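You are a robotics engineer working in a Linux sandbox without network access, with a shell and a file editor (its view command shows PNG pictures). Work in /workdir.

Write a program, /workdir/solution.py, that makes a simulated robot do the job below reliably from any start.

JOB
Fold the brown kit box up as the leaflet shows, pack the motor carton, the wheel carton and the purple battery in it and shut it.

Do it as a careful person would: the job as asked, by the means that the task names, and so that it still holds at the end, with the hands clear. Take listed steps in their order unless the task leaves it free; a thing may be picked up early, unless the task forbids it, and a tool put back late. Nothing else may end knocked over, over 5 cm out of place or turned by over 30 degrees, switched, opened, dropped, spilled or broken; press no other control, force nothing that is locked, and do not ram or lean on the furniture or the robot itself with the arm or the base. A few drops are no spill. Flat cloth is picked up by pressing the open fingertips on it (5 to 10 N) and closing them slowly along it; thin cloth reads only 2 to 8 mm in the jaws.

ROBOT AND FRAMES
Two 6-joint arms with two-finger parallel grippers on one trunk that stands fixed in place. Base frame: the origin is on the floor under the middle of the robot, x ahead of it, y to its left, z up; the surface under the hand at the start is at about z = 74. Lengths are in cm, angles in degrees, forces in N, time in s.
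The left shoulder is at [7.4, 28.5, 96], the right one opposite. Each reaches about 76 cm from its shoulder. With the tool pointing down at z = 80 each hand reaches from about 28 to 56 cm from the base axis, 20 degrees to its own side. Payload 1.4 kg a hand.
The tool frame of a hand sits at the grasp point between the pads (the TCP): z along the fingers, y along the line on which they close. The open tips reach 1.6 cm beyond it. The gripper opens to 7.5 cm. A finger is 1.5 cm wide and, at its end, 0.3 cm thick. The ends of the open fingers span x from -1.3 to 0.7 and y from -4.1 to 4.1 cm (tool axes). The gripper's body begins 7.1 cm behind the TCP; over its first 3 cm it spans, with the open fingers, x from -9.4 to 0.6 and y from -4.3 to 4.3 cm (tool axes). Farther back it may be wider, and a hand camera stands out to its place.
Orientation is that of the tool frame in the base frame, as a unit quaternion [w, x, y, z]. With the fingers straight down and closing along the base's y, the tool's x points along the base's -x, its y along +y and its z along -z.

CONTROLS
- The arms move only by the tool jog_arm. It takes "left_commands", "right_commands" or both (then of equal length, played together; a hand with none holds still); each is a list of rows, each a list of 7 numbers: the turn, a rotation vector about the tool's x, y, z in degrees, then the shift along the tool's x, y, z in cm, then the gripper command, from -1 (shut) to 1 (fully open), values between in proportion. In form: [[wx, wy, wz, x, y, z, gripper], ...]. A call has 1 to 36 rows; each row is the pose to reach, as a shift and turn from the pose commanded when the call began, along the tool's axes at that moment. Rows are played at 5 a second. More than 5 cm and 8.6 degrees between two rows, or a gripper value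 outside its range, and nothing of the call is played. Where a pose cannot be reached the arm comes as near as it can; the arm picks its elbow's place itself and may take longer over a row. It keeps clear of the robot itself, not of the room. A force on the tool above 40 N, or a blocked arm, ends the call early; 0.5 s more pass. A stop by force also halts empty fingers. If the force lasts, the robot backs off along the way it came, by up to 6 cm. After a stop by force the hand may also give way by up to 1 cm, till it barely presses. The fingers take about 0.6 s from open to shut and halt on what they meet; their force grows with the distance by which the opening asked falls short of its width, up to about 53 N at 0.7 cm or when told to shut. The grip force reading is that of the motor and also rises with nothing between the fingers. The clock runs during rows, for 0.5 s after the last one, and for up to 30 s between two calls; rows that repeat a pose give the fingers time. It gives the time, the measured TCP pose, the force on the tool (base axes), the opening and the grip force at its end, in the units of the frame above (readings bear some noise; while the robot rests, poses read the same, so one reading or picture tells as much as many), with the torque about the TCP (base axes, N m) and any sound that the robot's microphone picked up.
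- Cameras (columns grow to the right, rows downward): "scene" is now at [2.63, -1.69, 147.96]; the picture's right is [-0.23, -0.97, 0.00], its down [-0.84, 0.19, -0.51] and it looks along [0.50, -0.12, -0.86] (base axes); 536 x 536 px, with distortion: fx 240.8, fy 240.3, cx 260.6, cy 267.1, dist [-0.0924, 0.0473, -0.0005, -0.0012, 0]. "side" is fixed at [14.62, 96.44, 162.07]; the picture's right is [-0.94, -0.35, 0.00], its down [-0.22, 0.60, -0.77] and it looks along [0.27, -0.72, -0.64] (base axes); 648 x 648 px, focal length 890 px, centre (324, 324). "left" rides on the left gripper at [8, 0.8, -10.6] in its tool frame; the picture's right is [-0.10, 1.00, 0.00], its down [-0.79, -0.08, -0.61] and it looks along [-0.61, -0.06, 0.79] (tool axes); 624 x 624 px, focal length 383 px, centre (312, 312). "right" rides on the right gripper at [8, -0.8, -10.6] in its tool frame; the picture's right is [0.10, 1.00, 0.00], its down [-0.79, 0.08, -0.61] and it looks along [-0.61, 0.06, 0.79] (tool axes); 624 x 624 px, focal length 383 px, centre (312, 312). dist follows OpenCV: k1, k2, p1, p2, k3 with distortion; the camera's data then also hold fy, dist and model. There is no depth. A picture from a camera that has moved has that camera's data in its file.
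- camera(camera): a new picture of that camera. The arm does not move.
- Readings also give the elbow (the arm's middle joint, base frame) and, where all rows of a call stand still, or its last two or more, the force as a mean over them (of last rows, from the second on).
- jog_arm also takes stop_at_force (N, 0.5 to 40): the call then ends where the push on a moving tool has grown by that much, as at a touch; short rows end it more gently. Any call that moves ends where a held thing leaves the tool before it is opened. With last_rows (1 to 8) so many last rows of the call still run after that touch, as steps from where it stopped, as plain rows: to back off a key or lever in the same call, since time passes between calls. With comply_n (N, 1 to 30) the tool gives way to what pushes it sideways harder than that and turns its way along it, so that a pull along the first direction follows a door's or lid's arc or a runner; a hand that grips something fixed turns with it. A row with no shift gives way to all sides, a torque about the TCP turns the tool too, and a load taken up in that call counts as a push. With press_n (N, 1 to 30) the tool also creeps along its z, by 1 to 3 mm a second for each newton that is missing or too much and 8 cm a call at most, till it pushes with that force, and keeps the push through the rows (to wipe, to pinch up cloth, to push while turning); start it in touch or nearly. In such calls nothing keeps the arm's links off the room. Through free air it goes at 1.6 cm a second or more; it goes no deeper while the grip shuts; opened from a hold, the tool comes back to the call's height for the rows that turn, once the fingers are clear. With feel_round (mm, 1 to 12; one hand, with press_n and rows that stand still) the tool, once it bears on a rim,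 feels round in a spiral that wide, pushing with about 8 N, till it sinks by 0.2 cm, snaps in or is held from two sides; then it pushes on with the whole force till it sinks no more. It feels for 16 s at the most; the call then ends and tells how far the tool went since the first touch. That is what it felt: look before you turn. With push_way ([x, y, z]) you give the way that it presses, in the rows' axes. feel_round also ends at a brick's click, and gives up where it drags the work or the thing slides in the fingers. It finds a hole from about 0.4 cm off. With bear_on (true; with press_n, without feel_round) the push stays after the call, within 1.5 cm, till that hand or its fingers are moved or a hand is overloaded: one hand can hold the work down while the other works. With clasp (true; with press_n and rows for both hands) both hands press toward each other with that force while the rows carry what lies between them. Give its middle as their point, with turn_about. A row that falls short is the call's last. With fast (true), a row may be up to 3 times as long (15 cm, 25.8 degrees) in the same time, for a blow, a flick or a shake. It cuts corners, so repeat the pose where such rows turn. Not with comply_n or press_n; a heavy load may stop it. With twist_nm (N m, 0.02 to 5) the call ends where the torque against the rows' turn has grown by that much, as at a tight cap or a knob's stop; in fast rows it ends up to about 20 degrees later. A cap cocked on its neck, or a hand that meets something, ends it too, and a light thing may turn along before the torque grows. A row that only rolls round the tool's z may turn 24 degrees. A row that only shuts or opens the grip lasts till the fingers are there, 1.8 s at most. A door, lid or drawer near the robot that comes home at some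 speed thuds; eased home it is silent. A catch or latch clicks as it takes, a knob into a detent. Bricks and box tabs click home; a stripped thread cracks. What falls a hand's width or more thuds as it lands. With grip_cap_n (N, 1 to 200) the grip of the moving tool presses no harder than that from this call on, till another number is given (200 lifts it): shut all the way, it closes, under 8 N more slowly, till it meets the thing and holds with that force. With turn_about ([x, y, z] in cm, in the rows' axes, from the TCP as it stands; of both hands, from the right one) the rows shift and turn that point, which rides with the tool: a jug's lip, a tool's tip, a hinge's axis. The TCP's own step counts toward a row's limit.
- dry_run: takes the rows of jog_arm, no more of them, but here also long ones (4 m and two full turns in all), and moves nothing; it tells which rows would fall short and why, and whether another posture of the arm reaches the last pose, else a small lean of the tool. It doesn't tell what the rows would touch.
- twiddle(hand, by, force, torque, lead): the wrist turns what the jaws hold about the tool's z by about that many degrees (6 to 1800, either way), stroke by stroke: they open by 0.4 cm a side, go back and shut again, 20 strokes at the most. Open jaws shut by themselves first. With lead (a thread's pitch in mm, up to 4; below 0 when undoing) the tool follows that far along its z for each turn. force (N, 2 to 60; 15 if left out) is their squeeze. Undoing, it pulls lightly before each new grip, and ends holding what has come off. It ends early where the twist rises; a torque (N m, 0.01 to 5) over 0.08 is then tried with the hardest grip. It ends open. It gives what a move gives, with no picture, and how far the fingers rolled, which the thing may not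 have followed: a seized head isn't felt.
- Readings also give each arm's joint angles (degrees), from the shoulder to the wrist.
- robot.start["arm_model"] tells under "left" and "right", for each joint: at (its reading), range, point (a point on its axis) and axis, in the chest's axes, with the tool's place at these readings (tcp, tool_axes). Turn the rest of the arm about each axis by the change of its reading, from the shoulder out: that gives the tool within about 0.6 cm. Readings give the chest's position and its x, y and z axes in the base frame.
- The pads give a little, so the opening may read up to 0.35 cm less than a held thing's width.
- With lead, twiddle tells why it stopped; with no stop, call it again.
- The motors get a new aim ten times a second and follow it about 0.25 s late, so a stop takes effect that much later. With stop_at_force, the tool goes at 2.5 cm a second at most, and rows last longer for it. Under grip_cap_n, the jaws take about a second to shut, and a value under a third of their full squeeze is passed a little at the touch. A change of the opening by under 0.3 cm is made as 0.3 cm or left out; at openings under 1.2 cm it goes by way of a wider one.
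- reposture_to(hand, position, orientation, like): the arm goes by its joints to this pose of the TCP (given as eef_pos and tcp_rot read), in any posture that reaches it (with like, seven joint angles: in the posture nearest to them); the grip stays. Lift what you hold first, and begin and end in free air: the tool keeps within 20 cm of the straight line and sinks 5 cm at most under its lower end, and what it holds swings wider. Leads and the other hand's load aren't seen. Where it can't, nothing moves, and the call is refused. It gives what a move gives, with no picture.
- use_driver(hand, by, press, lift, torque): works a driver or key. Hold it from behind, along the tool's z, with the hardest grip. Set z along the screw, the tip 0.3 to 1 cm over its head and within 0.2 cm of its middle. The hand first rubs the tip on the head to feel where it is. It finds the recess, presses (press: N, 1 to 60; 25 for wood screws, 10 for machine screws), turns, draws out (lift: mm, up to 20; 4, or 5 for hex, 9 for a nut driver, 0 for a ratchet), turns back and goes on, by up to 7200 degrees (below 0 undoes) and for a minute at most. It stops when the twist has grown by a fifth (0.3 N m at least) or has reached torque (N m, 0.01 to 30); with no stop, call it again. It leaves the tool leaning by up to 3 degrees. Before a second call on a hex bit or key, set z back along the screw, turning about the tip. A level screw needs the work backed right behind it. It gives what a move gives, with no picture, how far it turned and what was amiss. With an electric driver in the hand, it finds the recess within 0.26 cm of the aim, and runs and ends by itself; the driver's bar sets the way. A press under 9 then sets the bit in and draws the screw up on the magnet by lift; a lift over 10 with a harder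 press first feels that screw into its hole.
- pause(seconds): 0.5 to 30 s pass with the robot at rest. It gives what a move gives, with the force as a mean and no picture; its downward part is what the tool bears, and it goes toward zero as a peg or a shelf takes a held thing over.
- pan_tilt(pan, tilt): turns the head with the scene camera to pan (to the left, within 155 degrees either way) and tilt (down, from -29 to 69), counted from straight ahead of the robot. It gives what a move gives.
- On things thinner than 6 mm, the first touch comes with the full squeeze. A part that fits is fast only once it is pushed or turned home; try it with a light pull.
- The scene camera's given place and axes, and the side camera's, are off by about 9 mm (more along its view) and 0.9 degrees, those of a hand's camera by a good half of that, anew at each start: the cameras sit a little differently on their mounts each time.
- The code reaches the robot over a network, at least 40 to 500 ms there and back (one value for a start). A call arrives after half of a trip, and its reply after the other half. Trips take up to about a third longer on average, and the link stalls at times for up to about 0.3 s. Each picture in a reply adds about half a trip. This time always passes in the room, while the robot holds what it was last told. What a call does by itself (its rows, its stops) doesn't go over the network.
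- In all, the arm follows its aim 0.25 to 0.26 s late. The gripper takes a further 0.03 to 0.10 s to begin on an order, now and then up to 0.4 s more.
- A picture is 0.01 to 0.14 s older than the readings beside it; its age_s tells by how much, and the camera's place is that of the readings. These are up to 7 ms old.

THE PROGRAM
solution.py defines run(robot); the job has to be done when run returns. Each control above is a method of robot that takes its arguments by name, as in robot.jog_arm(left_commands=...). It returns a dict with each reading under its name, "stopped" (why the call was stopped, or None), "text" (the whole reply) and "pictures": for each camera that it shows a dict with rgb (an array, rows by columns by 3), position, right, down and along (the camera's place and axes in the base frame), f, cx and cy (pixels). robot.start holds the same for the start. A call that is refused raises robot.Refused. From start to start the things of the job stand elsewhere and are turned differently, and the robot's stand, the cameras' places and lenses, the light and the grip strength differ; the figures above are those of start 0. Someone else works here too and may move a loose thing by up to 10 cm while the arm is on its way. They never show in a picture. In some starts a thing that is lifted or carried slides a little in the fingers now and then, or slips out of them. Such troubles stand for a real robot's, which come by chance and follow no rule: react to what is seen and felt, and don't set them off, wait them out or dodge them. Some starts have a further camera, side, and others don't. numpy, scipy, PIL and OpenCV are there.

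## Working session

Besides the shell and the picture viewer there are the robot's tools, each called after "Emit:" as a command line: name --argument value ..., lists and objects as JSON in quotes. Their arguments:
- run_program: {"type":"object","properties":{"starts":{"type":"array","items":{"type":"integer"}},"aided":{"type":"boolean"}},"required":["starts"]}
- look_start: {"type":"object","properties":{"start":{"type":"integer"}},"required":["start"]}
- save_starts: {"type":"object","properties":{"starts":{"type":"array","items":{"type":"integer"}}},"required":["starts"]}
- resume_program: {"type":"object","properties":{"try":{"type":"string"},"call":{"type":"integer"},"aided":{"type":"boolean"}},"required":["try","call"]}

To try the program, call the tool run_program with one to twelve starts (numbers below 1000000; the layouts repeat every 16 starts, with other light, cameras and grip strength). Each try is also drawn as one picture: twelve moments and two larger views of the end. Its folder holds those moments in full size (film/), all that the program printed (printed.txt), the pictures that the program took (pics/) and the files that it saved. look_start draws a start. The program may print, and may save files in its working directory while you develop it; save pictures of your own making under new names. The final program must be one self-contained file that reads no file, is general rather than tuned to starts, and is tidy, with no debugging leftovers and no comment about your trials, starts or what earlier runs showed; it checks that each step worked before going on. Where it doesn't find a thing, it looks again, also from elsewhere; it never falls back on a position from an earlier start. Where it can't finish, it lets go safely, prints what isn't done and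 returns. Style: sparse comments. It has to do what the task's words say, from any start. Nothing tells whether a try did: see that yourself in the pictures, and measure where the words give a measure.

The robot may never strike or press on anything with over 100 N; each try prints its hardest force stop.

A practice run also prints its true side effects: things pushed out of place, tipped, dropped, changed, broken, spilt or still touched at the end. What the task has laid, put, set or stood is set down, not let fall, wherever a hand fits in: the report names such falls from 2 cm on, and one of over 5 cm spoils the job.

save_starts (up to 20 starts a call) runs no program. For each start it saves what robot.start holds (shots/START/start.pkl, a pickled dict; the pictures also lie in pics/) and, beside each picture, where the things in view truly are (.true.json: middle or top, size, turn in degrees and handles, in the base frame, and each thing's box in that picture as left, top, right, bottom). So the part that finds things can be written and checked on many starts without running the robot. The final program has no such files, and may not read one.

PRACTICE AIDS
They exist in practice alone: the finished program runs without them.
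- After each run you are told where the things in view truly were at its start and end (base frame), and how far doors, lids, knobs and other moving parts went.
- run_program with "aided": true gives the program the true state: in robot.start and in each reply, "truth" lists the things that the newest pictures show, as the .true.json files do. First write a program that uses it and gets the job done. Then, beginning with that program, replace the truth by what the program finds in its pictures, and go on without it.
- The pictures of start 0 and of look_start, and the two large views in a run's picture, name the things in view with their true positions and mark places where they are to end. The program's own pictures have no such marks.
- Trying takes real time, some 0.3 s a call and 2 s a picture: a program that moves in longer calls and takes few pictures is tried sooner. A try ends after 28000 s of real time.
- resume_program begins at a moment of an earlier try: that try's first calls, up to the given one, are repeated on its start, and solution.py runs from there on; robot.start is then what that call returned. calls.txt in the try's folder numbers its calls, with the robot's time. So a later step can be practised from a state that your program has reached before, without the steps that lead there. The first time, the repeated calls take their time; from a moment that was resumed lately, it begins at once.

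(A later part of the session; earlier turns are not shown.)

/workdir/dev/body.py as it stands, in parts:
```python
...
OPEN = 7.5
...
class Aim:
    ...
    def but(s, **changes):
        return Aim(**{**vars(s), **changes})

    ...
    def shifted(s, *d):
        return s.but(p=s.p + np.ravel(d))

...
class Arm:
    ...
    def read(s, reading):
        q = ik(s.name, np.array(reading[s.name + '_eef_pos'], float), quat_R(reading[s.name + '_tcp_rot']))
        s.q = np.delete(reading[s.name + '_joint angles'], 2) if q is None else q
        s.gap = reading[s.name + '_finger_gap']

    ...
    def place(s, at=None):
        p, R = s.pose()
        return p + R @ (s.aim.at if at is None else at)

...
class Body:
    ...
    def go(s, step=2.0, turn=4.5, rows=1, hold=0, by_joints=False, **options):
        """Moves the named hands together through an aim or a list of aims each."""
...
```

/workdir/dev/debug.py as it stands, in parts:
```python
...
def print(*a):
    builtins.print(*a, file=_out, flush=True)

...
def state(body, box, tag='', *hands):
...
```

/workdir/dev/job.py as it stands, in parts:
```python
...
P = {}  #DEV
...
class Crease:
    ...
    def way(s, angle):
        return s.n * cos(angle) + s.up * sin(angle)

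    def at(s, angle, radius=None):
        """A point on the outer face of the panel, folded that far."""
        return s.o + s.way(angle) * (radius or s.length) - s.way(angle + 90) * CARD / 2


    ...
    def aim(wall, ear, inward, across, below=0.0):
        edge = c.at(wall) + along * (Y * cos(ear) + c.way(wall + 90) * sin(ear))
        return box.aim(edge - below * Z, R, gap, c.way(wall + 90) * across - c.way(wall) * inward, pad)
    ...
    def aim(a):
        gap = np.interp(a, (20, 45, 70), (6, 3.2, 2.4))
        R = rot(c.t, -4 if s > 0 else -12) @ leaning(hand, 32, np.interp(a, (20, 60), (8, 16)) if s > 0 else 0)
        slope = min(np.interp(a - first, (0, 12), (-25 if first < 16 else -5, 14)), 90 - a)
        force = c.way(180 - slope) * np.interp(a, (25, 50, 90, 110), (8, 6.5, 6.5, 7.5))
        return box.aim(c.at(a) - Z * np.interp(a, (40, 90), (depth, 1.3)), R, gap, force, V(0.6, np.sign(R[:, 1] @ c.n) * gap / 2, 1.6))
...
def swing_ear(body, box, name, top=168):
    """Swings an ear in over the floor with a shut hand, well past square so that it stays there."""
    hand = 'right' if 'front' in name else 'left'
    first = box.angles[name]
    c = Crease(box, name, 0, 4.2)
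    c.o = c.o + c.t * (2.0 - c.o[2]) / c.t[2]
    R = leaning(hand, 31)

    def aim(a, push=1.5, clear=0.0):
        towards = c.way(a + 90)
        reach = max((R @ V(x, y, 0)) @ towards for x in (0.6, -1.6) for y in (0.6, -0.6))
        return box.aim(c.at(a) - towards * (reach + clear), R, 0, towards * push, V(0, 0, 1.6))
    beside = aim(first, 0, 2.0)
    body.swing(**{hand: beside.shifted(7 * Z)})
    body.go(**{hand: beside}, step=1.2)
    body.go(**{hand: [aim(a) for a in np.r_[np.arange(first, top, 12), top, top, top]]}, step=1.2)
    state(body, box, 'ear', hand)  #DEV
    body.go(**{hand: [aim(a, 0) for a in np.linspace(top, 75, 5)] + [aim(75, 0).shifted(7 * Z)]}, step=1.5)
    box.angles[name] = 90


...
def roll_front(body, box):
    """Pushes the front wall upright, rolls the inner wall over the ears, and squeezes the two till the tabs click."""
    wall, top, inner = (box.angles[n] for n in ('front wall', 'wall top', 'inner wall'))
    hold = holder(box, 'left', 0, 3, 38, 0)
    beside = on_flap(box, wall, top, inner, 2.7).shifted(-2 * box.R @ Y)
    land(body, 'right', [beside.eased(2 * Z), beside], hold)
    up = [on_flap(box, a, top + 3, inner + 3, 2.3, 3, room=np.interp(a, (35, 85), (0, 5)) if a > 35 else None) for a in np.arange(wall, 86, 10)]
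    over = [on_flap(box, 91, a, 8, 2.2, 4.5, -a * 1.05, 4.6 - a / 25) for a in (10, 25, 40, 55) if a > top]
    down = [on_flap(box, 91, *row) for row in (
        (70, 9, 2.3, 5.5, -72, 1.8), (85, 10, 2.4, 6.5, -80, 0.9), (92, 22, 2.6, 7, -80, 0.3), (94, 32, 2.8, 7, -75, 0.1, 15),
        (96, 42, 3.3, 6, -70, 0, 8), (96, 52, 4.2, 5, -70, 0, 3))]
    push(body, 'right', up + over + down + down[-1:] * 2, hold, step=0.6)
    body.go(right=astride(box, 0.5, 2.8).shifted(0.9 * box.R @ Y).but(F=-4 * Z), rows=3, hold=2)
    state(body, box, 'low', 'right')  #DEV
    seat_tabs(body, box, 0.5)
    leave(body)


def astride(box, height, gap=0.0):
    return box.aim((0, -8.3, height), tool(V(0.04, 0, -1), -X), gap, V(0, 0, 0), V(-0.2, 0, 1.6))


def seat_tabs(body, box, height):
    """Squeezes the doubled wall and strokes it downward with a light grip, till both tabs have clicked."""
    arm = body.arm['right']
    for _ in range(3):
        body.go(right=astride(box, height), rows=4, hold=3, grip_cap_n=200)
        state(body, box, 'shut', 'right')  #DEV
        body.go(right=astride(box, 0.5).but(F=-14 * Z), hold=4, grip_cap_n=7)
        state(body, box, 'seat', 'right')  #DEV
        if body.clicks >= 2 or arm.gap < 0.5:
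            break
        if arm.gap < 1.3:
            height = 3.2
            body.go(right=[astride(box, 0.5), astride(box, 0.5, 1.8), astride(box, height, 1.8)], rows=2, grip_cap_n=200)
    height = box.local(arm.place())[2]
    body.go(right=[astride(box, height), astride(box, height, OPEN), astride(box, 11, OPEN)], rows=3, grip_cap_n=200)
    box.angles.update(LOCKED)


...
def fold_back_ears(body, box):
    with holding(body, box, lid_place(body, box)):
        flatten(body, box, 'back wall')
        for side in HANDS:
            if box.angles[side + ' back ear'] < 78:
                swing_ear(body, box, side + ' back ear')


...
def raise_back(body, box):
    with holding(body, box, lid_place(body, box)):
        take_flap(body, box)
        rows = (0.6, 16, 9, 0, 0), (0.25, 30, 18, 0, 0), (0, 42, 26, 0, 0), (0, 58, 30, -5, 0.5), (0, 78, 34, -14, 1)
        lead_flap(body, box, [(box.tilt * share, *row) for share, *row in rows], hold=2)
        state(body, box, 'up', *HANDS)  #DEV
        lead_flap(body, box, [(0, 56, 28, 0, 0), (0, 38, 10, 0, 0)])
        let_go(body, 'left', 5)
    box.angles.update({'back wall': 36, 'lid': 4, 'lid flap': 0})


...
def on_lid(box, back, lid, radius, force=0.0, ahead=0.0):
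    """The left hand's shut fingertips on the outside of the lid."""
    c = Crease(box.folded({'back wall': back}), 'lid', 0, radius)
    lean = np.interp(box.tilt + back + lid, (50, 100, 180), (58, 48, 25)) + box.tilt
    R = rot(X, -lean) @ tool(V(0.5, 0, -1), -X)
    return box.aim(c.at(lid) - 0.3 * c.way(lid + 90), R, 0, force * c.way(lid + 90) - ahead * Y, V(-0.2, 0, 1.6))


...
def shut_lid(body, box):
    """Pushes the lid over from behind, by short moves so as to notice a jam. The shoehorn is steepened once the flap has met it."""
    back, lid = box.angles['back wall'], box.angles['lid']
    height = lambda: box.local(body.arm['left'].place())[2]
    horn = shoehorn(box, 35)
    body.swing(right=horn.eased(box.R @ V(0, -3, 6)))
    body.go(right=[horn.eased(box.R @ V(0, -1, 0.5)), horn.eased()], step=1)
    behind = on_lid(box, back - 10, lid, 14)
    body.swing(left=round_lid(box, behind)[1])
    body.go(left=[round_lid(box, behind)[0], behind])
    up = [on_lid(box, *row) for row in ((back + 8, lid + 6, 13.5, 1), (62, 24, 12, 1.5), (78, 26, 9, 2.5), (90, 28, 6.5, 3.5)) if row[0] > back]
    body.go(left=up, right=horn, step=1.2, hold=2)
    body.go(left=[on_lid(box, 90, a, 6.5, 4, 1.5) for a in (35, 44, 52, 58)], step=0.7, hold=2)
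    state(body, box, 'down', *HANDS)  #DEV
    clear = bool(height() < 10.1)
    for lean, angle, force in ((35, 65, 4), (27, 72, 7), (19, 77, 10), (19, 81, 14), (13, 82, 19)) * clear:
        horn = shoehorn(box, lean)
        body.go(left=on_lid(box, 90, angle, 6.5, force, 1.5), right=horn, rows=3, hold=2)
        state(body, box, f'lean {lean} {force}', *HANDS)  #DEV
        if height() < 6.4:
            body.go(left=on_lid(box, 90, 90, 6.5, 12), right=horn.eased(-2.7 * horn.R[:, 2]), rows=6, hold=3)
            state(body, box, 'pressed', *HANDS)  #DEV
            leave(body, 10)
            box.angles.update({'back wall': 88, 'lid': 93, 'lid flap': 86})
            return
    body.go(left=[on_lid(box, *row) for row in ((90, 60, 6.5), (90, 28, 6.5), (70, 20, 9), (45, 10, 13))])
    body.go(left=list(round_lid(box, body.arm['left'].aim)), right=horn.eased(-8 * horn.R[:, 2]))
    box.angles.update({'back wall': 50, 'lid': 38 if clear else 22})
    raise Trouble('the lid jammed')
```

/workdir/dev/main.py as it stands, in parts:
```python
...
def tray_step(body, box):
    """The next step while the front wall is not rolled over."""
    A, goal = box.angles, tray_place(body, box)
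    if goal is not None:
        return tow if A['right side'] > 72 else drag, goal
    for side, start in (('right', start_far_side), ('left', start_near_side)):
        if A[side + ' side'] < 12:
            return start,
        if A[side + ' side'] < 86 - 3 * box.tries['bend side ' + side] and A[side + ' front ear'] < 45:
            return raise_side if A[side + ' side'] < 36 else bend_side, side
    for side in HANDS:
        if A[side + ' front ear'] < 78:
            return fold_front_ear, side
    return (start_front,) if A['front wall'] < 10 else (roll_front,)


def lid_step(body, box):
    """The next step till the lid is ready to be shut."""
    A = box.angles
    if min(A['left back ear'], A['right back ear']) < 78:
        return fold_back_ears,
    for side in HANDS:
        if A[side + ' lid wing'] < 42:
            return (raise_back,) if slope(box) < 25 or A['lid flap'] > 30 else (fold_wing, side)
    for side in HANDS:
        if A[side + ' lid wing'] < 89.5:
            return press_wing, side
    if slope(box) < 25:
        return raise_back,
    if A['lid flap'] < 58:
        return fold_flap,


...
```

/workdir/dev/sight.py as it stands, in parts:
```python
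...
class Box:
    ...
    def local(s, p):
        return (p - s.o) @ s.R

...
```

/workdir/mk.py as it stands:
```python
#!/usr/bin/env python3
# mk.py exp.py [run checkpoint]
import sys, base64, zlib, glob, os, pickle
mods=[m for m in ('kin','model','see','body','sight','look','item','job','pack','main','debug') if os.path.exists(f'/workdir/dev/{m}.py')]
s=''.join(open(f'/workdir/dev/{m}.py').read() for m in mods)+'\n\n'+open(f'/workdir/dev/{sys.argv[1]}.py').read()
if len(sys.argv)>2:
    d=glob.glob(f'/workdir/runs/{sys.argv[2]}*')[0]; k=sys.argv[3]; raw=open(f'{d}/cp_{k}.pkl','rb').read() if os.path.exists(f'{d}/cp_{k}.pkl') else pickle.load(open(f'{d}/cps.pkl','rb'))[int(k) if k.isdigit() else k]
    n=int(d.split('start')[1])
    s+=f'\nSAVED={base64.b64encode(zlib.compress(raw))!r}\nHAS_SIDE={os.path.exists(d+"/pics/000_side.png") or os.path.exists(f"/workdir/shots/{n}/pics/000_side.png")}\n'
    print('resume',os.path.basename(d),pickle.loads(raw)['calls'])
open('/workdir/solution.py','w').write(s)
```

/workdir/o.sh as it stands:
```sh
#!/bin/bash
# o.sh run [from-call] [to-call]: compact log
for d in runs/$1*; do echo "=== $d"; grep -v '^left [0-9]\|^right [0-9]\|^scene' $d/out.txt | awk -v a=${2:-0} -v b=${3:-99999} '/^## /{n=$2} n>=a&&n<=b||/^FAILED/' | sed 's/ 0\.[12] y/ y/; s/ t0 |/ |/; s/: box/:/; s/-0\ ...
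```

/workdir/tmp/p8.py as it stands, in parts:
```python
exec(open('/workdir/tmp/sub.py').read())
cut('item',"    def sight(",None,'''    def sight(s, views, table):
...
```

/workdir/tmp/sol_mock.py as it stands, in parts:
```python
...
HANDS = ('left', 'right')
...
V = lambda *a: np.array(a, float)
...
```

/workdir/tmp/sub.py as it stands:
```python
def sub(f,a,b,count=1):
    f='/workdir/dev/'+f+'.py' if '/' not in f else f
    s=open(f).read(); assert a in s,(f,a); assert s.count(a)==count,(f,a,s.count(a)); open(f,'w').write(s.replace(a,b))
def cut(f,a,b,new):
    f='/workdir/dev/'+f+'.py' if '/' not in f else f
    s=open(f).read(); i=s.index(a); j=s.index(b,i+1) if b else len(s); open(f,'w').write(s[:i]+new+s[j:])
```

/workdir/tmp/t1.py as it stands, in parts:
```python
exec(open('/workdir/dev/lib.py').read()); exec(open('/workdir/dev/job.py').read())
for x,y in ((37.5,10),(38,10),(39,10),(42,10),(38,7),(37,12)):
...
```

```bash
cd /workdir && for r in 128_start0 128_start2 125_start9 123_start15; do sed -n '/^## .* shut lid/,$p' runs/$r/out.txt | sed 's/-0\.0/0/g' | cut -c1-200; done; ./o.sh 128_start2 | grep 'look\|^##\|sight\|FAILED\|!!\|gauge\|edge' | cut -c1-150 | head -50
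```

```text
## 433 shut lid
[439 1126s] down: box 0.0 0.1 0.1 y0 t0 | BW 91 LID 60 FLAP 73 LBE 90 LLW 96 RLW 95 | l -0.8,2.6,8.9 e -0.8,-0.7,0.0 F 1,-3,-5 g 0.0/37 | r 1.5,-8.7,4.3 e 0.5,0.2,0.1 F -1,0,1 g 2.1/0
[440 1127s] lean 35 4: box 0.3 -0.1 0.1 y-1 t0 | BW 91 LID 61 FLAP 77 LBE 91 LLW 96 RLW 95 | l -0.4,2.3,8.8 e -0.4,-0.6,0.6 F 2,-4,-8 g 0.0/38 | r 1.8,-9.0,3.9 e 0.8,-0.1,-0.3 F -2,-0,3 g 2.0/0
[441 1129s] lean 27 7: box 0.3 -0.1 0.1 y-1 t0 | BW 91 LID 69 FLAP 91 LBE 91 LLW 96 | l -0.4,1.8,8.0 e -0.4,-0.8,0.5 F 2,-4,-11 g 0.0/37 | r 1.0,-9.6,3.5 e 0,-0.7,-0.7 F -0,2,0 g 2.1/0
[442 1131s] lean 19 10: box 0.3 -0.2 0.1 y-1 t0 | BW 87 LID 87 FLAP 97 LBE 89 LLW 96 | l -0.5,1.9,6.2 e -0.5,-0.5,-0.7 F -1,-1,-6 g 0.0/37 | r 0.8,-9.5,3.7 e -0.2,-0.6,-0.5 F 0,2,-0 g 1.8/0
[443 1133s] pressed: box 0.0 -0.3 0.1 y-2 t0 | BW 88 LID 94 FLAP 86 LBE 90 LLW 96 | l -0.9,1.8,5.3 e -0.9,-0.4,-0.2 F 2,-1,-17 g 0.0/37 | r 0.5,-10.0,6.4 e 0.2,-0.3,-0.2 F -0,0,1 g 1.8/0
[451 1144s] look q 1.86 at [39.8  8.7 -1.9] moved [-0.1 -0.3 -0.9] BW 87 LID 93 FLAP 117(TRUE 87) LBE 85 LLW 84(TRUE 96) RBE 87 RLW 84(TRUE 95)
## 452 shut lid
[458 1220s] down: box -0.4 0.1 0.1 y0 t0 | BW 91 LID 61 FLAP 73 LBE 90 LLW 95 RLW 94 | l -0.8,2.6,8.9 e -0.8,-0.8,0.0 F 0,-2,-5 g 0.0/40 | r 1.1,-8.8,4.1 e 0.1,0.1,-0.1 F -1,0,1 g 2.0/0
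[459 1222s] lean 35 4: box -0.2 -0.1 0.1 y0 t0 | BW 91 LID 62 FLAP 75 LBE 90 LLW 95 RLW 94 | l -0.5,2.3,8.7 e -0.5,-0.7,0.5 F 2,-4,-7 g 0.0/40 | r 1.2,-9.3,3.6 e 0.2,-0.4,-0.6 F -1,-0,4 g 2.0/0
[460 1224s] lean 27 7: box -0.2 -0.2 0.1 y0 t0 | BW 91 LID 69 FLAP 92 LBE 90 LLW 95 | l -0.4,1.8,8.0 e -0.4,-0.8,0.5 F 2,-4,-10 g 0.0/40 | r 0.9,-9.6,3.5 e -0.1,-0.7,-0.7 F -1,1,2 g 2.0/0
[461 1225s] lean 19 10: box -0.2 -0.2 0.1 y0 t0 | BW 87 LID 87 FLAP 97 LBE 90 LLW 95 | l -0.5,1.9,6.2 e -0.5,-0.5,-0.7 F -2,-0,-4 g 0.0/40 | r 0.7,-9.5,3.7 e -0.3,-0.6,-0.5 F -1,1,2 g 1.7/0
[462 1228s] pressed: box -0.7 -0.7 0.1 y-3 t0 | BW 88 LID 95 FLAP 85 LBE 90 LLW 94 | l -0.9,1.6,5.2 e -0.9,-0.5,-0.3 F 1,0,-14 g 0.0/40 | r 0.2,-10.2,6.5 e -0.1,-0.4,-0.1 F -0,0,1 g 1.8/0
[470 1240s] look q 1.90 at [40.2 11.  -2.7] moved [-0.2 -1.1 -2.4] BW 89 LID 92 FLAP 115(TRUE 85) LBE 88 LLW 84(TRUE 94) RBE 89 RLW 84(TRUE 94)
## 527 shut lid
[533 1185s] down: box 0.1 0.2 0.1 y-1 t0 | BW 91 LID 61 FLAP 74 LBE 91 LLW 94 RLW 95 | l -0.8,2.7,8.7 e -0.8,-0.6,-0.1 F 1,-3,-5 g 0.0/43 | r 1.2,-8.8,3.8 e 0.2,0.1,-0.4 F -1,-0,2 g 2.0/0
[534 1187s] lean 35 4: box 0.4 -0.1 0.1 y-1 t0 | BW 91 LID 62 FLAP 78 LBE 91 LLW 94 RLW 95 | l -0.4,2.3,8.6 e -0.4,-0.6,0.4 F 2,-5,-8 g 0.0/43 | r 1.3,-9.3,3.4 e 0.3,-0.4,-0.8 F -2,-1,5 g 2.0/0
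[535 1188s] lean 27 7: box 0.4 -0.2 0.1 y-1 t0 | BW 91 LID 69 FLAP 93 LBE 91 LLW 94 RLW 95 | l -0.3,1.9,7.9 e -0.3,-0.7,0.5 F 1,-4,-9 g 0.0/43 | r 0.9,-9.6,3.3 e -0.1,-0.7,-0.9 F -1,2,0 g 2.0/0
[536 1190s] lean 19 10: box 0.4 -0.2 0.1 y-1 t0 | BW 87 LID 87 FLAP 98 LBE 91 LLW 94 RBE 90 | l -0.4,2.0,6.2 e -0.4,-0.4,-0.8 F -1,-1,-6 g 0.0/43 | r 0.7,-9.5,3.4 e -0.3,-0.6,-0.8 F -0,1,0 g 1.7/0
[537 1193s] pressed: box 0.2 -0.5 0.1 y-3 t0 | BW 88 LID 94 FLAP 86 LBE 90 LLW 94 RBE 90 | l -0.7,1.8,5.4 e -0.7,-0.3,-0.1 F 2,-1,-16 g 0.0/43 | r 0.5,-10.0,6.7 e 0.3,-0.2,0.1 F -0,1,-1 g 1.8/0
[545 1203s] look: box 0.3 -0.5 0.1 y-3 t0 | BW 87 LID 93 FLAP 87 LBE 89 LLW 94 RBE 89 RLW 95
     seen [-0.2 -0.2  0.8] 117/1.6 133/1.7 154/1.5 150/1.8 99/2.1
## 482 shut lid
[488 1192s] down: box -0.2 0.1 0.1 y1 t0 | BW 91 LID 60 FLAP 74 LBE 91 LLW 94 RLW 94 | l -0.9,2.8,8.7 e -0.9,-0.5,-0.2 F 2,-4,-7 g 0.0/39 | r 1.5,-8.9,4.1 e 0.5,0.0,-0.1 F -1,1,1 g 2.0/0
[489 1194s] lean 35 4: box 0.1 -0.3 0.1 y1 t0 | BW 91 LID 61 FLAP 78 LBE 91 LLW 94 RLW 94 | l -0.5,2.4,8.6 e -0.5,-0.6,0.4 F 3,-5,-8 g 0.0/39 | r 1.8,-9.3,3.8 e 0.8,-0.4,-0.4 F -1,1,2 g 2.0/0
[490 1196s] lean 27 7: box 0.1 -0.3 0.1 y1 t0 | BW 91 LID 69 FLAP 95 LBE 91 LLW 94 | l -0.5,1.9,7.7 e -0.5,-0.7,0.3 F 2,-4,-11 g 0.0/39 | r 1.0,-9.7,3.4 e 0,-0.8,-0.8 F -1,1,3 g 2.0/0
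[491 1198s] lean 19 10: box 0.1 -0.3 0.1 y1 t0 | BW 88 LID 86 FLAP 101 LBE 91 LLW 94 | l -0.6,1.8,6.3 e -0.6,-0.6,-0.7 F -2,-0,-5 g 0.0/39 | r 0.7,-9.6,3.5 e -0.3,-0.7,-0.7 F -1,1,2 g 1.7/0
[492 1200s] pressed: box -0.3 -0.7 0.1 y-1 t0 | BW 88 LID 94 FLAP 86 LBE 90 LLW 94 | l -0.9,1.6,5.2 e -0.9,-0.5,-0.3 F 1,1,-13 g 0.0/39 | r 0.3,-10.0,6.7 e 0.1,-0.3,0.1 F -0,0,1 g 1.7/0
[500 1211s] look: box -0.2 -0.7 0.1 y-1 t0 | BW 88 LID 94 FLAP 86 LBE 90 LLW 94 RBE 90 RLW 94
     seen [ 0.1 -0.1 -0.6] 123/1.7 132/1.6 140/1.5 146/1.8 92/1.9
edge 25.25 end -41.5 foot [200.  200.  200.  200.   63.   65.   66.5  68.   70.  200. ] [array([-1.3,  0.2,  0.3,  2.1,  2.5, -5.8]), array([ 2.6,  0.
gauge [-0.63  1.67  2.06]
## 35 start far side
[49 143s] look q 1.43 at [38.1 18.3  3.1] moved [ 0.3 -0.2  0.1] RS 29 RBE 24
## 49 raise side right
[62 170s] look q 1.45 at [38.  18.5  3.2] moved [-0.2  0.2  0. ] WT -6(TRUE 0) RS 50 RBE 24
## 62 bend side right
[80 235s] look q 1.48 at [38.2 18.2  3.5] moved [ 0.2 -0.2  0.3] WT -7(TRUE 1) RS 87 RFE -15 RBE -6
## 80 start near side
[101 279s] look q 1.49 at [38.2 18.   3.3] moved [ 0.  -0.2 -0.2] WT -9(TRUE 1) LS 32 RS 86 RFE -15
## 101 raise side left
[114 306s] look q 1.54 at [38.6 17.7  5.2] moved [ 0.4 -0.2  1.9] WT -9(TRUE 1) IW 7(TRUE -0) LS 55 RS 85 RFE -16
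## 114 bend side left
[132 372s] look q 1.56 at [39.  17.5  4.3] moved [ 0.4 -0.2 -1. ] WT -11(TRUE 1) IW 8(TRUE 0) LS 87 LFE -18 LBE -18 RS 85 RFE -16
## 132 tow [39.5 19.   0. ]
[148 399s] look q 1.54 at [39.4 19.1 -0.1] moved [-0.1  0.1 -0.1] WT -10(TRUE 1) IW 8(TRUE 0) LS 87 LFE -18 LBE -18 RS 86 RFE -15
## 148 fold front ear left
[168 437s] look q 1.53 at [40.4 19.2  1.1] moved [1.1 0.  1.1] WT -11(TRUE 1) IW 9(TRUE 0) LS 89 LFE 88 LBE -18 RS 86 RFE -15
## 168 fold front ear right
[188 478s] look q 1.53 at [39.8 19.2  1.1] moved [-0.6  0.1  0.1] WT -10(TRUE 1) IW 8(TRUE 0) LS 89 LFE 88 LBE -18 RS 87 RFE 90
## 188 start front
[209 521s] look q 1.50 at [39.7 19.2  1.7] moved [-0.1  0.   0.6] FW 17 WT -8(TRUE 1) IW 7(TRUE 0) LS 89 LFE 88 LBE -18 RS 87 RFE 89
## 209 roll front
[231 578s] look q 1.69 at [39.9 19.   1.1] moved [ 0.1 -0.3 -0.6] LBE -17
## 231 lock front
   !! 237 heard: click, click
[246 616s] look q 1.69 at [40.  18.9  0.5] moved [ 0.2 -0.1 -0.6] LBE -18
## 246 fold back ears
[269 682s] look q 1.60 at [39.6 12.6 -0. ] moved [ 0.1 -0.4 -0. ] LBE 90 RBE 91
## 269 raise back
[288 736s] look q 1.59 at [39.8 12.3 -0.3] moved [ 0.2 -0.3 -0.3] BW 35 LBE 89 RBE 91
## 288 fold wing left
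[310 798s] look q 1.63 at [40.1  9.4  8.3] moved [ 0.3 -0.6 -0.7] BW 34 LBE 89 LLW 66 RBE 92
## 310 fold wing right
[332 864s] look q 1.66 at [38.2  9.6 17.7] moved [ 0.2 -0.4 -0.3] BW 34 LBE 90 LLW 68 RBE 92 RLW 52
## 332 press wing left
[350 911s] look q 1.63 at [40.1 12.5 -0.2] moved [ 0.6 -0.5 -0.2] LBE 89 LLW 94 RBE 91 RLW 52
## 350 press wing right
[367 958s] look q 1.67 at [40.1 12.3  0.1] moved [ 0.1 -0.2  0.3] LBE 89 LLW 95 RBE 91 RLW 94
## 367 raise back
[386 1010s] look q 1.66 at [40.3 12.2 -0.5] moved [ 0.2 -0.2 -0.6] BW 35 LBE 89 LLW 95 RBE 91 RLW 95
## 386 fold flap
[405 1078s] look q 1.69 at [40.4 12.1 -0.3] moved [ 0.1 -0.1  0.2] BW 34 FLAP 78 LBE 89 LLW 95 RBE 92 RLW 94
## 405 pack motor carton
     sight motor carton 0.98 [53.5 -6. ] -6  err [1.1 0.5] 1 z [74.4, 77.4] t 0
[420 1114s] look q 1.69 at [40.4 12.  -0.3] moved [ 0. -0.  0.] BW 34 FLAP 78 LBE 90 LLW 95 RBE 91 RLW 94
     sight motor carton 0.98 [44.5 12. ] 91  err [ 0.6 -0.3] 1 z [74.3, 77.3] t 0
## 420 pack wheel carton
     sight wheel carton 0.95 [ 52.4 -13.4] -6  err [1.3 0.3] 1 z [74.4, 76.8] t 0
[435 1148s] look q 1.69 at [40.4 12.1 -0.3] moved [0. 0. 0.] BW 34 FLAP 78 LBE 89 LLW 96 RBE 91 RLW 94
```

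```bash
cd /workdir && cat tmp/sub.py && python3 - <<'E'
exec(open('/workdir/tmp/sub.py').read())
J='/workdir/dev/job.py'
sub(J,"""    def aim(a, push=1.5, clear=0.0):
        towards = c.way(a + 90)
        reach = max((R @ V(x, y, 0)) @ towards for x in (0.6, -1.6) for y in (0.6, -0.6))
        return box.aim(c.at(a) - towards""","""    def aim(a, push=1.5, clear=0.0, radius=4.2):
        towards = c.way(a + 90)
        reach = max((R @ V(x, y, 0)) @ towards for x in (0.6, -1.6) for y in (0.6, -0.6))
        return box.aim(c.at(a, radius) - towards""")
sub(J,"""    body.go(**{hand: [aim(a, 0) for a in np.linspace(top, 75, 5)] + [aim(75, 0).shifted(7 * Z)]}, step=1.5)
""","""    back = [aim(a, push, radius=radius) for a, push, radius in ((150, 1, 3.6), (125, 0.6, 3.2), (100, 0, 3.1), (75, 0, 3.1))]
    body.go(**{hand: back + [back[-1].shifted(7 * Z)]}, step=1.5)
""")
sub(J,"""    body.go(right=astride(box, 0.5, 2.8).shifted(0.9 * box.R @ Y).but(F=-4 * Z), rows=3, hold=2)
    state(body, box, 'low', 'right')  #DEV
    seat_tabs""","""    sink_fingers(body, box, (2.8, 4), (3.3, 12), (3.8, 16))
    seat_tabs""")
cut(J,"def seat_tabs","    height = box.local(arm.place())[2]",'''def sink_fingers(body, box, *stages):
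    """Works the inner fingertip down past the inner wall's edge, with wider jaws and a harder push at each stage."""
    for gap, force in stages:
        body.go(right=astride(box, 0.5, gap).shifted((gap / 2 - 0.5) * box.R @ Y).but(F=-force * Z), rows=3, hold=2)
        state(body, box, 'low', 'right')  #DEV
        if box.local(body.arm['right'].place())[2] < 1.15:
            break


def seat_tabs(body, box, height):
    """Squeezes the doubled wall and strokes it downward with a light grip, till both tabs have clicked."""
    arm = body.arm['right']
    for _ in range(5):
        body.go(right=astride(box, height), rows=4, hold=3)
        state(body, box, 'shut', 'right')  #DEV
        if arm.gap > 1.3:
            height = 0.5
            sink_fingers(body, box, (3.3, 14), (3.8, 18))
            continue
        arm.aim.gap = arm.gap
        body.go(right=astride(box, 0.5, arm.gap).but(F=-14 * Z), hold=5)
        state(body, box, 'seat', 'right')  #DEV
        if body.clicks >= 2 or arm.gap < 0.5:
            break
        height = 3.0
        body.go(right=[astride(box, 0.5, 1.6), astride(box, height, 1.6)], rows=2)
''')
sub(J,"astride(box, 11, OPEN)], rows=3, grip_cap_n=200)","astride(box, 11, OPEN)], rows=3)")
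sub(J,"body.go(right=[astride(box, height), astride(box, height, OPEN)","body.go(right=[astride(box, height, arm.aim.gap), astride(box, height, OPEN)")
sub(J,"""((back + 8, lid + 6, 13.5, 1), (62, 24, 12, 1.5), (78, 26, 9, 2.5), (90, 28, 6.5, 3.5))""","""((back + 8, lid + 4, 13, 1), (58, 20, 10, 1.5), (74, 21, 6.5, 2.5), (90, 22, 4.2, 3.5))""")
sub(J,"""    body.go(left=[on_lid(box, 90, a, 6.5, 4, 1.5) for a in (35, 44, 52, 58)], step=0.7, hold=2)
""","""    state(body, box, 'up', *HANDS)  #DEV
    body.go(left=[on_lid(box, 90, a, radius, 4, 1.5) for a, radius in ((32, 4.3), (42, 4.8), (51, 5.6), (58, 6.5))], step=0.7, hold=2)
""")
sub(J,"if box.angles[side + ' back ear'] < 78:","if box.angles[side + ' back ear'] < 84:")
M='/workdir/dev/main.py'
sub(M,"if A[side + ' front ear'] < 78:","if A[side + ' front ear'] < 83 - 3 * box.tries['fold front ear ' + side]:")
sub(M,"A['right back ear']) < 78:","A['right back ear']) < (84 if box.tries['fold back ears'] < 3 and A['back wall'] < 15 else 78):")
E
grep -n 'def seat_tabs' -A24 dev/job.py; python3 - <<'E'
import pickle
C=pickle.load(open('/workdir/runs/128_start2/cps.pkl','rb')); last=None
for k in sorted(C):
    T=pickle.loads(C[k])['T']; c=[T[n]['centre'] for n in ('blue parts tray','motor carton','wheel carton','purple battery') if n in T]
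    if c!=last: print(k,c,T['brown kit box']['centre']); last=c
E
```

```text
def sub(f,a,b,count=1):
    f='/workdir/dev/'+f+'.py' if '/' not in f else f
    s=open(f).read(); assert a in s,(f,a); assert s.count(a)==count,(f,a,s.count(a)); open(f,'w').write(s.replace(a,b))
def cut(f,a,b,new):
    f='/workdir/dev/'+f+'.py' if '/' not in f else f
    s=open(f).read(); i=s.index(a); j=s.index(b,i+1) if b else len(s); open(f,'w').write(s[:i]+new+s[j:])
332:def seat_tabs(body, box, height):
333-    """Squeezes the doubled wall and strokes it downward with a light grip, till both tabs have clicked."""
334-    arm = body.arm['right']
335-    for _ in range(5):
336-        body.go(right=astride(box, height), rows=4, hold=3)
337-        state(body, box, 'shut', 'right')  #DEV
338-        if arm.gap > 1.3:
339-            height = 0.5
340-            sink_fingers(body, box, (3.3, 14), (3.8, 18))
341-            continue
342-        arm.aim.gap = arm.gap
343-        body.go(right=astride(box, 0.5, arm.gap).but(F=-14 * Z), hold=5)
344-        state(body, box, 'seat', 'right')  #DEV
345-        if body.clicks >= 2 or arm.gap < 0.5:
346-            break
347-        height = 3.0
348-        body.go(right=[astride(box, 0.5, 1.6), astride(box, height, 1.6)], rows=2)
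349-    height = box.local(arm.place())[2]
350-    body.go(right=[astride(box, height, arm.aim.gap), astride(box, height, OPEN), astride(box, 11, OPEN)], rows=3)
351-    box.angles.update(LOCKED)
352-
353-
354-def lock_front(body, box):
355-    body.swing(right=astride(box, 9, 4))
356-    body.go(right=astride(box, 3.2, 3), step=1.2)
5 [[49.5, -15.5, 74.6], [49.7, -8.0, 75.9], [49.5, -15.5, 75.6], [49.3, -23.0, 75.2]] [38.4, 16.8, 74.1]
132 [[49.5, -15.5, 74.6], [53.0, -8.1, 75.9], [51.7, -15.4, 75.6], [50.3, -22.8, 75.2]] [39.4, 16.1, 74.1]
209 [[51.7, -15.4, 74.6], [53.0, -8.1, 75.9], [51.7, -15.4, 75.6], [50.3, -22.8, 75.2]] [40.2, 17.6, 74.1]
409 [[51.7, -15.4, 74.6], [53.0, -8.2, 75.9], [51.7, -15.4, 75.6], [50.3, -22.8, 75.2]] [40.6, 10.5, 74.1]
412 [[51.7, -15.4, 74.6], [44.5, 10.5, 75.9], [51.7, -15.4, 75.6], [50.3, -22.8, 75.2]] [40.6, 10.5, 74.1]
420 [[51.7, -15.4, 74.6], [44.5, 10.6, 75.8], [51.7, -15.4, 75.6], [50.3, -22.8, 75.2]] [40.6, 10.5, 74.1]
424 [[51.7, -15.4, 74.6], [44.5, 10.6, 75.8], [51.8, -15.4, 75.6], [50.3, -22.8, 75.2]] [40.6, 10.5, 74.1]
427 [[51.7, -15.4, 74.6], [44.5, 10.6, 75.8], [37.4, 13.7, 75.5], [50.3, -22.8, 75.2]] [40.6, 10.5, 74.1]
441 [[51.7, -15.4, 74.6], [44.5, 10.6, 75.8], [37.4, 13.7, 75.5], [50.3, -23.0, 75.2]] [40.6, 10.5, 74.1]
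444 [[51.7, -15.4, 74.6], [44.5, 10.6, 75.8], [37.4, 13.7, 75.5], [37.1, 7.6, 75.2]] [40.6, 10.5, 74.1]
452 [[51.7, -15.4, 74.6], [44.5, 10.6, 75.8], [37.4, 13.7, 75.5], [37.1, 7.6, 75.1]] [40.6, 10.5, 74.1]
458 [[51.7, -15.4, 74.6], [44.5, 10.6, 75.8], [37.4, 13.8, 75.5], [37.1, 7.7, 75.1]] [40.6, 10.5, 74.1]
459 [[51.7, -15.4, 74.6], [44.7, 10.5, 75.8], [37.6, 13.6, 75.5], [37.3, 7.5, 75.1]] [40.8, 10.3, 74.1]
460 [[51.7, -15.4, 74.6], [44.8, 10.3, 75.8], [37.7, 13.5, 75.5], [37.3, 7.4, 75.1]] [40.8, 10.2, 74.1]
461 [[51.7, -15.4, 74.6], [44.8, 10.3, 75.8], [37.6, 13.5, 75.5], [37.3, 7.4, 75.1]] [40.8, 10.2, 74.1]
462 [[51.7, -15.4, 74.6], [44.3, 9.6, 75.8], [37.3, 13.1, 75.5], [36.6, 7.0, 75.1]] [40.3, 9.7, 74.1]
```

```bash
cd /workdir && cat > dev/e63.py <<'E'
P.update(aided=1)
def exp(body, box):
    shut_lid(body, box)
E
./mk.py e63 128_start8 524 && cat mocks.sh dev/mock.py
```

```text
resume 128_start8 524
#!/bin/bash
one() { n=$1; { echo -n "== $n "; OMP_NUM_THREADS=1 OPENBLAS_NUM_THREADS=1 python3 dev/mock.py $n 2>&1 | cut -c1-150; grep -o 'wing place.*\]\|over 1..' tmp/mock$n/out.txt | uniq | tr '\n' ';'; echo; } | sed 's/arms.sent.plate.table.joint.endlag.items//' > tmp/m_$n.txt; }
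export -f one; L=${@:-0 1 2 3 4 5 6 7 8 9 10 11 12 13 14 15}
cp solution.py tmp/sol_mock.py; export SOL=/workdir/tmp/sol_mock.py
echo $L | tr ' ' '\n' | xargs -P 2 -I{} bash -c 'one {}'
for n in $L; do cat tmp/m_$n.txt; done > tmp/m.txt; grep -v '  near' tmp/m.txt | cut -c1-230
import sys, json, glob, os, runpy, pickle
sys.path.insert(0,'/workdir/dev')
from kin import *
import coll
class Mock:
    body=None
    class Refused(Exception): pass
    def __init__(s, n):
        s.start=pickle.load(open(f'/workdir/shots/{n}/start.pkl','rb'))
        T={}
        for f in glob.glob(f'/workdir/shots/{n}/pics/*.true.json'):
            for t in json.load(open(f))['things']: T[t['name']]=t
        if len(sys.argv)>4: T['brown kit box']['centre'][:2]=map(float,sys.argv[2:4]); T['brown kit box']['yaw']=float(sys.argv[4])
        s.start['truth']=list(T.values()); s.trace=[]; s.near={}
        t=T['blue parts tray']; g=np.array([(a,b,0) for a in np.arange(-5.75,6,.5) for b in np.arange(-12,12.1,.5)])@rot(Z,t['yaw']).T+t['centre']
        far=[67,66,61,60.5,54,70,66,59.5,49,51,58,58.5,62,52,70,68][n%16]
        s.table=dict(edge=[26,27,26.5,22,22,31,30,22,22,22,22,22.3,22,22,29.5,24.5][n%16],end=[-50,-41,-43,-50,-41,-48,-44,-53,-48,-39,-54,-45,-50,-50,-44,-50][n%16],foot=np.where(abs(np.arange(-62,66,.5)-13)<22,far,999.),things=np.vstack([g[:,:2],[(far,y) for y in range(-8,36)]]))
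        s.items=[T[k]['centre'] for k in ('motor carton','wheel carton','purple battery')]
        s.cur=dict(s.start,text='clock: 0'); s.P={h:(np.array(s.start[h+'_eef_pos']),quat_R(s.start[h+'_tcp_rot'])) for h in HANDS}
    def resume(s, body, T):
        s.cur['truth']=[t for t in T.values() if 'name' in t]
        for h,a in body.arm.items(): s.P[h]=fk(h,a.sent); s.put(h,*fk(h,a.q))
    def put(s,h,p,R): s.cur[h+'_eef_pos']=list(p); s.cur[h+'_tcp_rot']=R_quat(R)
    def reposture_to(s,hand,position,orientation):
        s.P[hand]=np.array(position),quat_R(orientation); s.put(hand,*s.P[hand]); return dict(s.cur)
    def jog_arm(s, left_commands=None, right_commands=None, **kw):
        if 'part' not in sys._getframe(3).f_locals: return dict(s.cur)
        part=sys._getframe(3).f_locals['part']; hands=sys._getframe(3).f_locals['hands']; body=sys._getframe(3).f_locals['s']
        f=sys._getframe(3); 
        while f.f_code.co_name in ('play','go','swing','<lambda>','push','land','leave'): f=f.f_back
        for row in part:
            Q={h:(row[hands.index(h)][0],row[hands.index(h)][2]) if h in hands else (body.arm[h].sent,body.arm[h].aim) for h in HANDS}
            A={h:ik(h,Q[h][1].tcp,Q[h][1].R) for h in HANDS}; g={h:Q[h][1].gap for h in HANDS}
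            v=[coll.apart(A['left'],A['right'],*g.values()),coll.apart(Q['left'][0],Q['right'][0],*g.values()),min(min(coll.plate(h,A[h],g[h]),coll.plate(h,Q[h][0],g[h])) for h in HANDS),min(coll.floor(h,A[h],g[h]) for h in HANDS),min(body.arm[h].room(Q[h][1]) for h in HANDS),0,coll.items(A['right'],g['right'],s.items) if f.f_code.co_name not in ('pack','approach') else 9]
            k=f"""{f.f_globals['D'].step}/{f.f_code.co_name}:{f.f_lineno}:{f.f_locals.get("side",f.f_locals.get("name",""))}"""; s.near[k]=np.minimum(s.near.get(k,99),v)
        off=np.max([abs(r[0]-body.arm[h].joints(r[2])) for row in part for h,r in zip(hands,row)],0); s.near[k][5]=min(s.near[k][5],-max(np.linalg.norm(rotvec(fk(h,r[0])[1].T@fk(h,body.arm[h].joints(r[2]))[1])) for h,r in zip(hands,part[-1])))
        if os.environ.get('OFF') and off.max()>9: print(sys._getframe(1).f_globals['D'].calls+1,k,off.round(0),np.max([np.linalg.norm(fk(h,r[0])[0]-fk(h,body.arm[h].joints(r[2]))[0]) for row in part for h,r in zip(hands,row)]).round(1))
        for row in part: s.trace.append({h:(dict(vars(row[hands.index(h)][2])) if h in hands else dict(vars(body.arm[h].aim))) for h in HANDS})
        for h,rows in (('left',left_commands),('right',right_commands)):
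            if rows is None: continue
            assert 1<=len(rows)<=36
            p0,R0=s.P[h]; pp,Rp=p0,R0
            for row in rows:
                R=R0@turned(row[:3]); p=p0+R0@row[3:6]
                k=3 if kw.get('fast') else 1
                assert np.linalg.norm(p-pp)<=5*k and np.linalg.norm(rotvec(R.T@Rp))<=8.6*k, ('row too long',np.linalg.norm(p-pp),np.linalg.norm(rotvec(R.T@Rp)))
                pp,Rp=p,R
            s.P[h]=(p,R); s.put(h,*fk(h,body.arm[h].joints(part[-1][hands.index(h)][2]))); s.cur[h+'_finger_gap']=(rows[-1][6]+1)*3.75 or (f.f_locals['width'] if f.f_code.co_name=='pack' else 0.9 if h=='right' and (f.f_code.co_name=='holding' or s.cur[h+'_finger_gap']==0.9) else 0.2)
        if f.f_code.co_name=='shut_lid' and 'left' in hands and part[-1][hands.index('left')][2].F[2]<-9: s.put('left',*fk('left',body.arm['left'].joints(part[-1][hands.index('left')][2].shifted(-1.5*Z))))
        s.cur['clock']+=len(part)*0.2+0.7
        if f.f_code.co_name=='seat_tabs': body.clicks=2
        return dict(s.cur)
    def camera(s,camera):
        pic=dict(s.start['pictures'][camera]); pic['rgb']=pic['rgb'][:16,:16]
        if camera in HANDS: pic['position']=s.cur[camera+'_eef_pos']+quat_R(s.cur[camera+'_tcp_rot'])@V(7.96,.78*SIDE[camera],-10.67)
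        return dict(text='',pictures={camera:pic},truth=s.cur['truth'])
    def pause(s,seconds): return s.cur
    def pan_tilt(s,**k): return s.cur
if __name__=='__main__':
    os.makedirs(d:=f'/workdir/tmp/mock{sys.argv[1]}',exist_ok=True); os.chdir(d)
    m=Mock(int(sys.argv[1])); runpy.run_path(os.environ.get('SOL','/workdir/solution.py'))['run'](m); pickle.dump(m.trace,open('trace.pkl','wb'))
    bad=[l for l in open('out.txt') if 'FAILED' in l or 'cannot' in l or 'missed' in l or 'no room' in l or 'out of' in l][:3]
    print(bad or 'mock ok', round(m.cur['clock']))
    for k,v in m.near.items():
        if (v<(2,1.5,1,0.5,4,-18,0.5)).any(): print('  near',k,'arms/sent/plate/table/joint/endlag/items',v.round(1))
```

Emit:
resume_program --try "128_start8" --call 524 --aided true

```text
start 8: the program ran to its end; ended at 1324 s after 8 calls; force stops 0; side effects: none; picture: runs/131_start8/film.png
truly, at the start (base frame, cm): brown kit box middle [34.3, 9.9, 74.1], turned 4.0 degrees; motor carton middle [51.2, -14.2, 75.9], turned -49.0 degrees; brown kit box inside top [34.3, 10.0, 74.3], turned 4.0 degrees; wheel carton middle [45.4, -18.9, 75.6], turned -49.0 degrees; purple battery middle [39.5, -23.6, 75.2], turned -54.0 degrees; brown kit box front wall middle [35.0, -1.2, 74.1], turned to -0.0 degrees (shut 90.0, open 0.0); brown kit box left side middle [22.7, 9.1, 74.1], turned to 0.0 degrees (shut 90.0, open 0.0); brown kit box back wall middle [33.6, 20.9, 74.1], turned to -0.0 degrees (shut 90.0, open 0.0); brown kit box wall top middle [35.2, -3.9, 74.1], turned to -0.0 degrees (shut 90.0, open 0.0); brown kit box right side middle [45.8, 10.6, 74.1], turned to 0.0 degrees (shut 90.0, open 0.0); brown kit box left front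 ear middle [23.5, -2.1, 74.1], turned to -0.0 degrees (shut 90.0, open 0.0); brown kit box inner wall middle [35.3, -6.6, 74.1], turned to 0.0 degrees (shut 90.0, open 0.0); brown kit box left back ear middle [22.0, 20.1, 74.1], turned to 0.0 degrees (shut 90.0, open 0.0); brown kit box right front ear middle [46.5, -0.6, 74.1], turned to -0.0 degrees (shut 90.0, open 0.0); brown kit box right back ear middle [45.1, 21.6, 74.1], turned to 0.0 degrees (shut 90.0, open 0.0); blue parts tray middle [45.4, -18.9, 74.6], turned -51.0 degrees
truly, at the end (base frame, cm): brown kit box middle [38.0, 8.4, 74.1], turned -5.0 degrees; motor carton middle [41.8, 8.6, 75.8], turned 85.0 degrees; brown kit box inside top [38.0, 8.5, 74.3], turned -5.0 degrees; wheel carton middle [34.7, 11.7, 75.5], turned -4.0 degrees; purple battery middle [34.2, 5.8, 75.1], turned 87.0 degrees; brown kit box wall top middle [37.3, 0.0, 79.0], turned to 81.1 degrees (shut 90.0, open 0.0); brown kit box front wall middle [37.3, -0.3, 76.6], turned to 89.5 degrees (shut 90.0, open 0.0); brown kit box inner wall middle [37.3, 0.4, 76.7], turned to 98.0 degrees (shut 90.0, open 0.0); brown kit box left front ear middle [31.0, 0.6, 76.6], turned to 89.6 degrees (shut 90.0, open 0.0); brown kit box lid flap middle [39.9, 31.4, 90.1], turned to 70.3 degrees (shut 90.0, open 0.0); brown kit box right front ear middle [43.5, -0.5, 76.6], turned to 89.6 degrees (shut 90.0, open 0.0); brown kit box left side middle [28.8, 9.1, 76.6], turned to 88.9 degrees (shut 90.0, open 0.0); brown kit box right side middle [47.1, 7.6, 76.6], turned to 88.9 degrees (shut 90.0, open 0.0); brown kit box left lid wing middle [30.8, 26.3, 83.9], turned to 93.1 degrees (shut 90.0, open 0.0); brown kit box lid middle [39.5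, 26.8, 82.4], turned to 18.2 degrees (shut 90.0, open 0.0); blue parts tray middle [45.4, -18.9, 74.6], turned -51.0 degrees
truly, parts that move: brown kit box front wall turns from 90 (shut) to 0 (open) degrees: -0 at the start, -0 to 90.5 on the way, 89.5 at the end; brown kit box left side turns from 90 (shut) to 0 (open) degrees: 0 at the start, 0 to 89.1 on the way, 88.9 at the end; brown kit box back wall turns from 90 (shut) to 0 (open) degrees: -0 at the start, -0.1 to 67.1 on the way, 67.1 at the end; brown kit box wall top turns from 90 (shut) to 0 (open) degrees: -0 at the start, -0 to 86.2 on the way, 81.1 at the end; brown kit box right side turns from 90 (shut) to 0 (open) degrees: 0 at the start, 0 to 89.1 on the way, 88.9 at the end; brown kit box left front ear turns from 90 (shut) to 0 (open) degrees: -0 at the start, -0 to 90.1 on the way, 89.6 at the end; brown kit box inner wall turns from 90 (shut) to 0 (open) degrees: 0 at the start, 0 to 99 on the way, 98 at the end; brown kit box left back ear turns from 90 (shut) to 0 (open) degrees: 0 at the start, -15.4 to 169.1 on the way, 110.3 at the end
```

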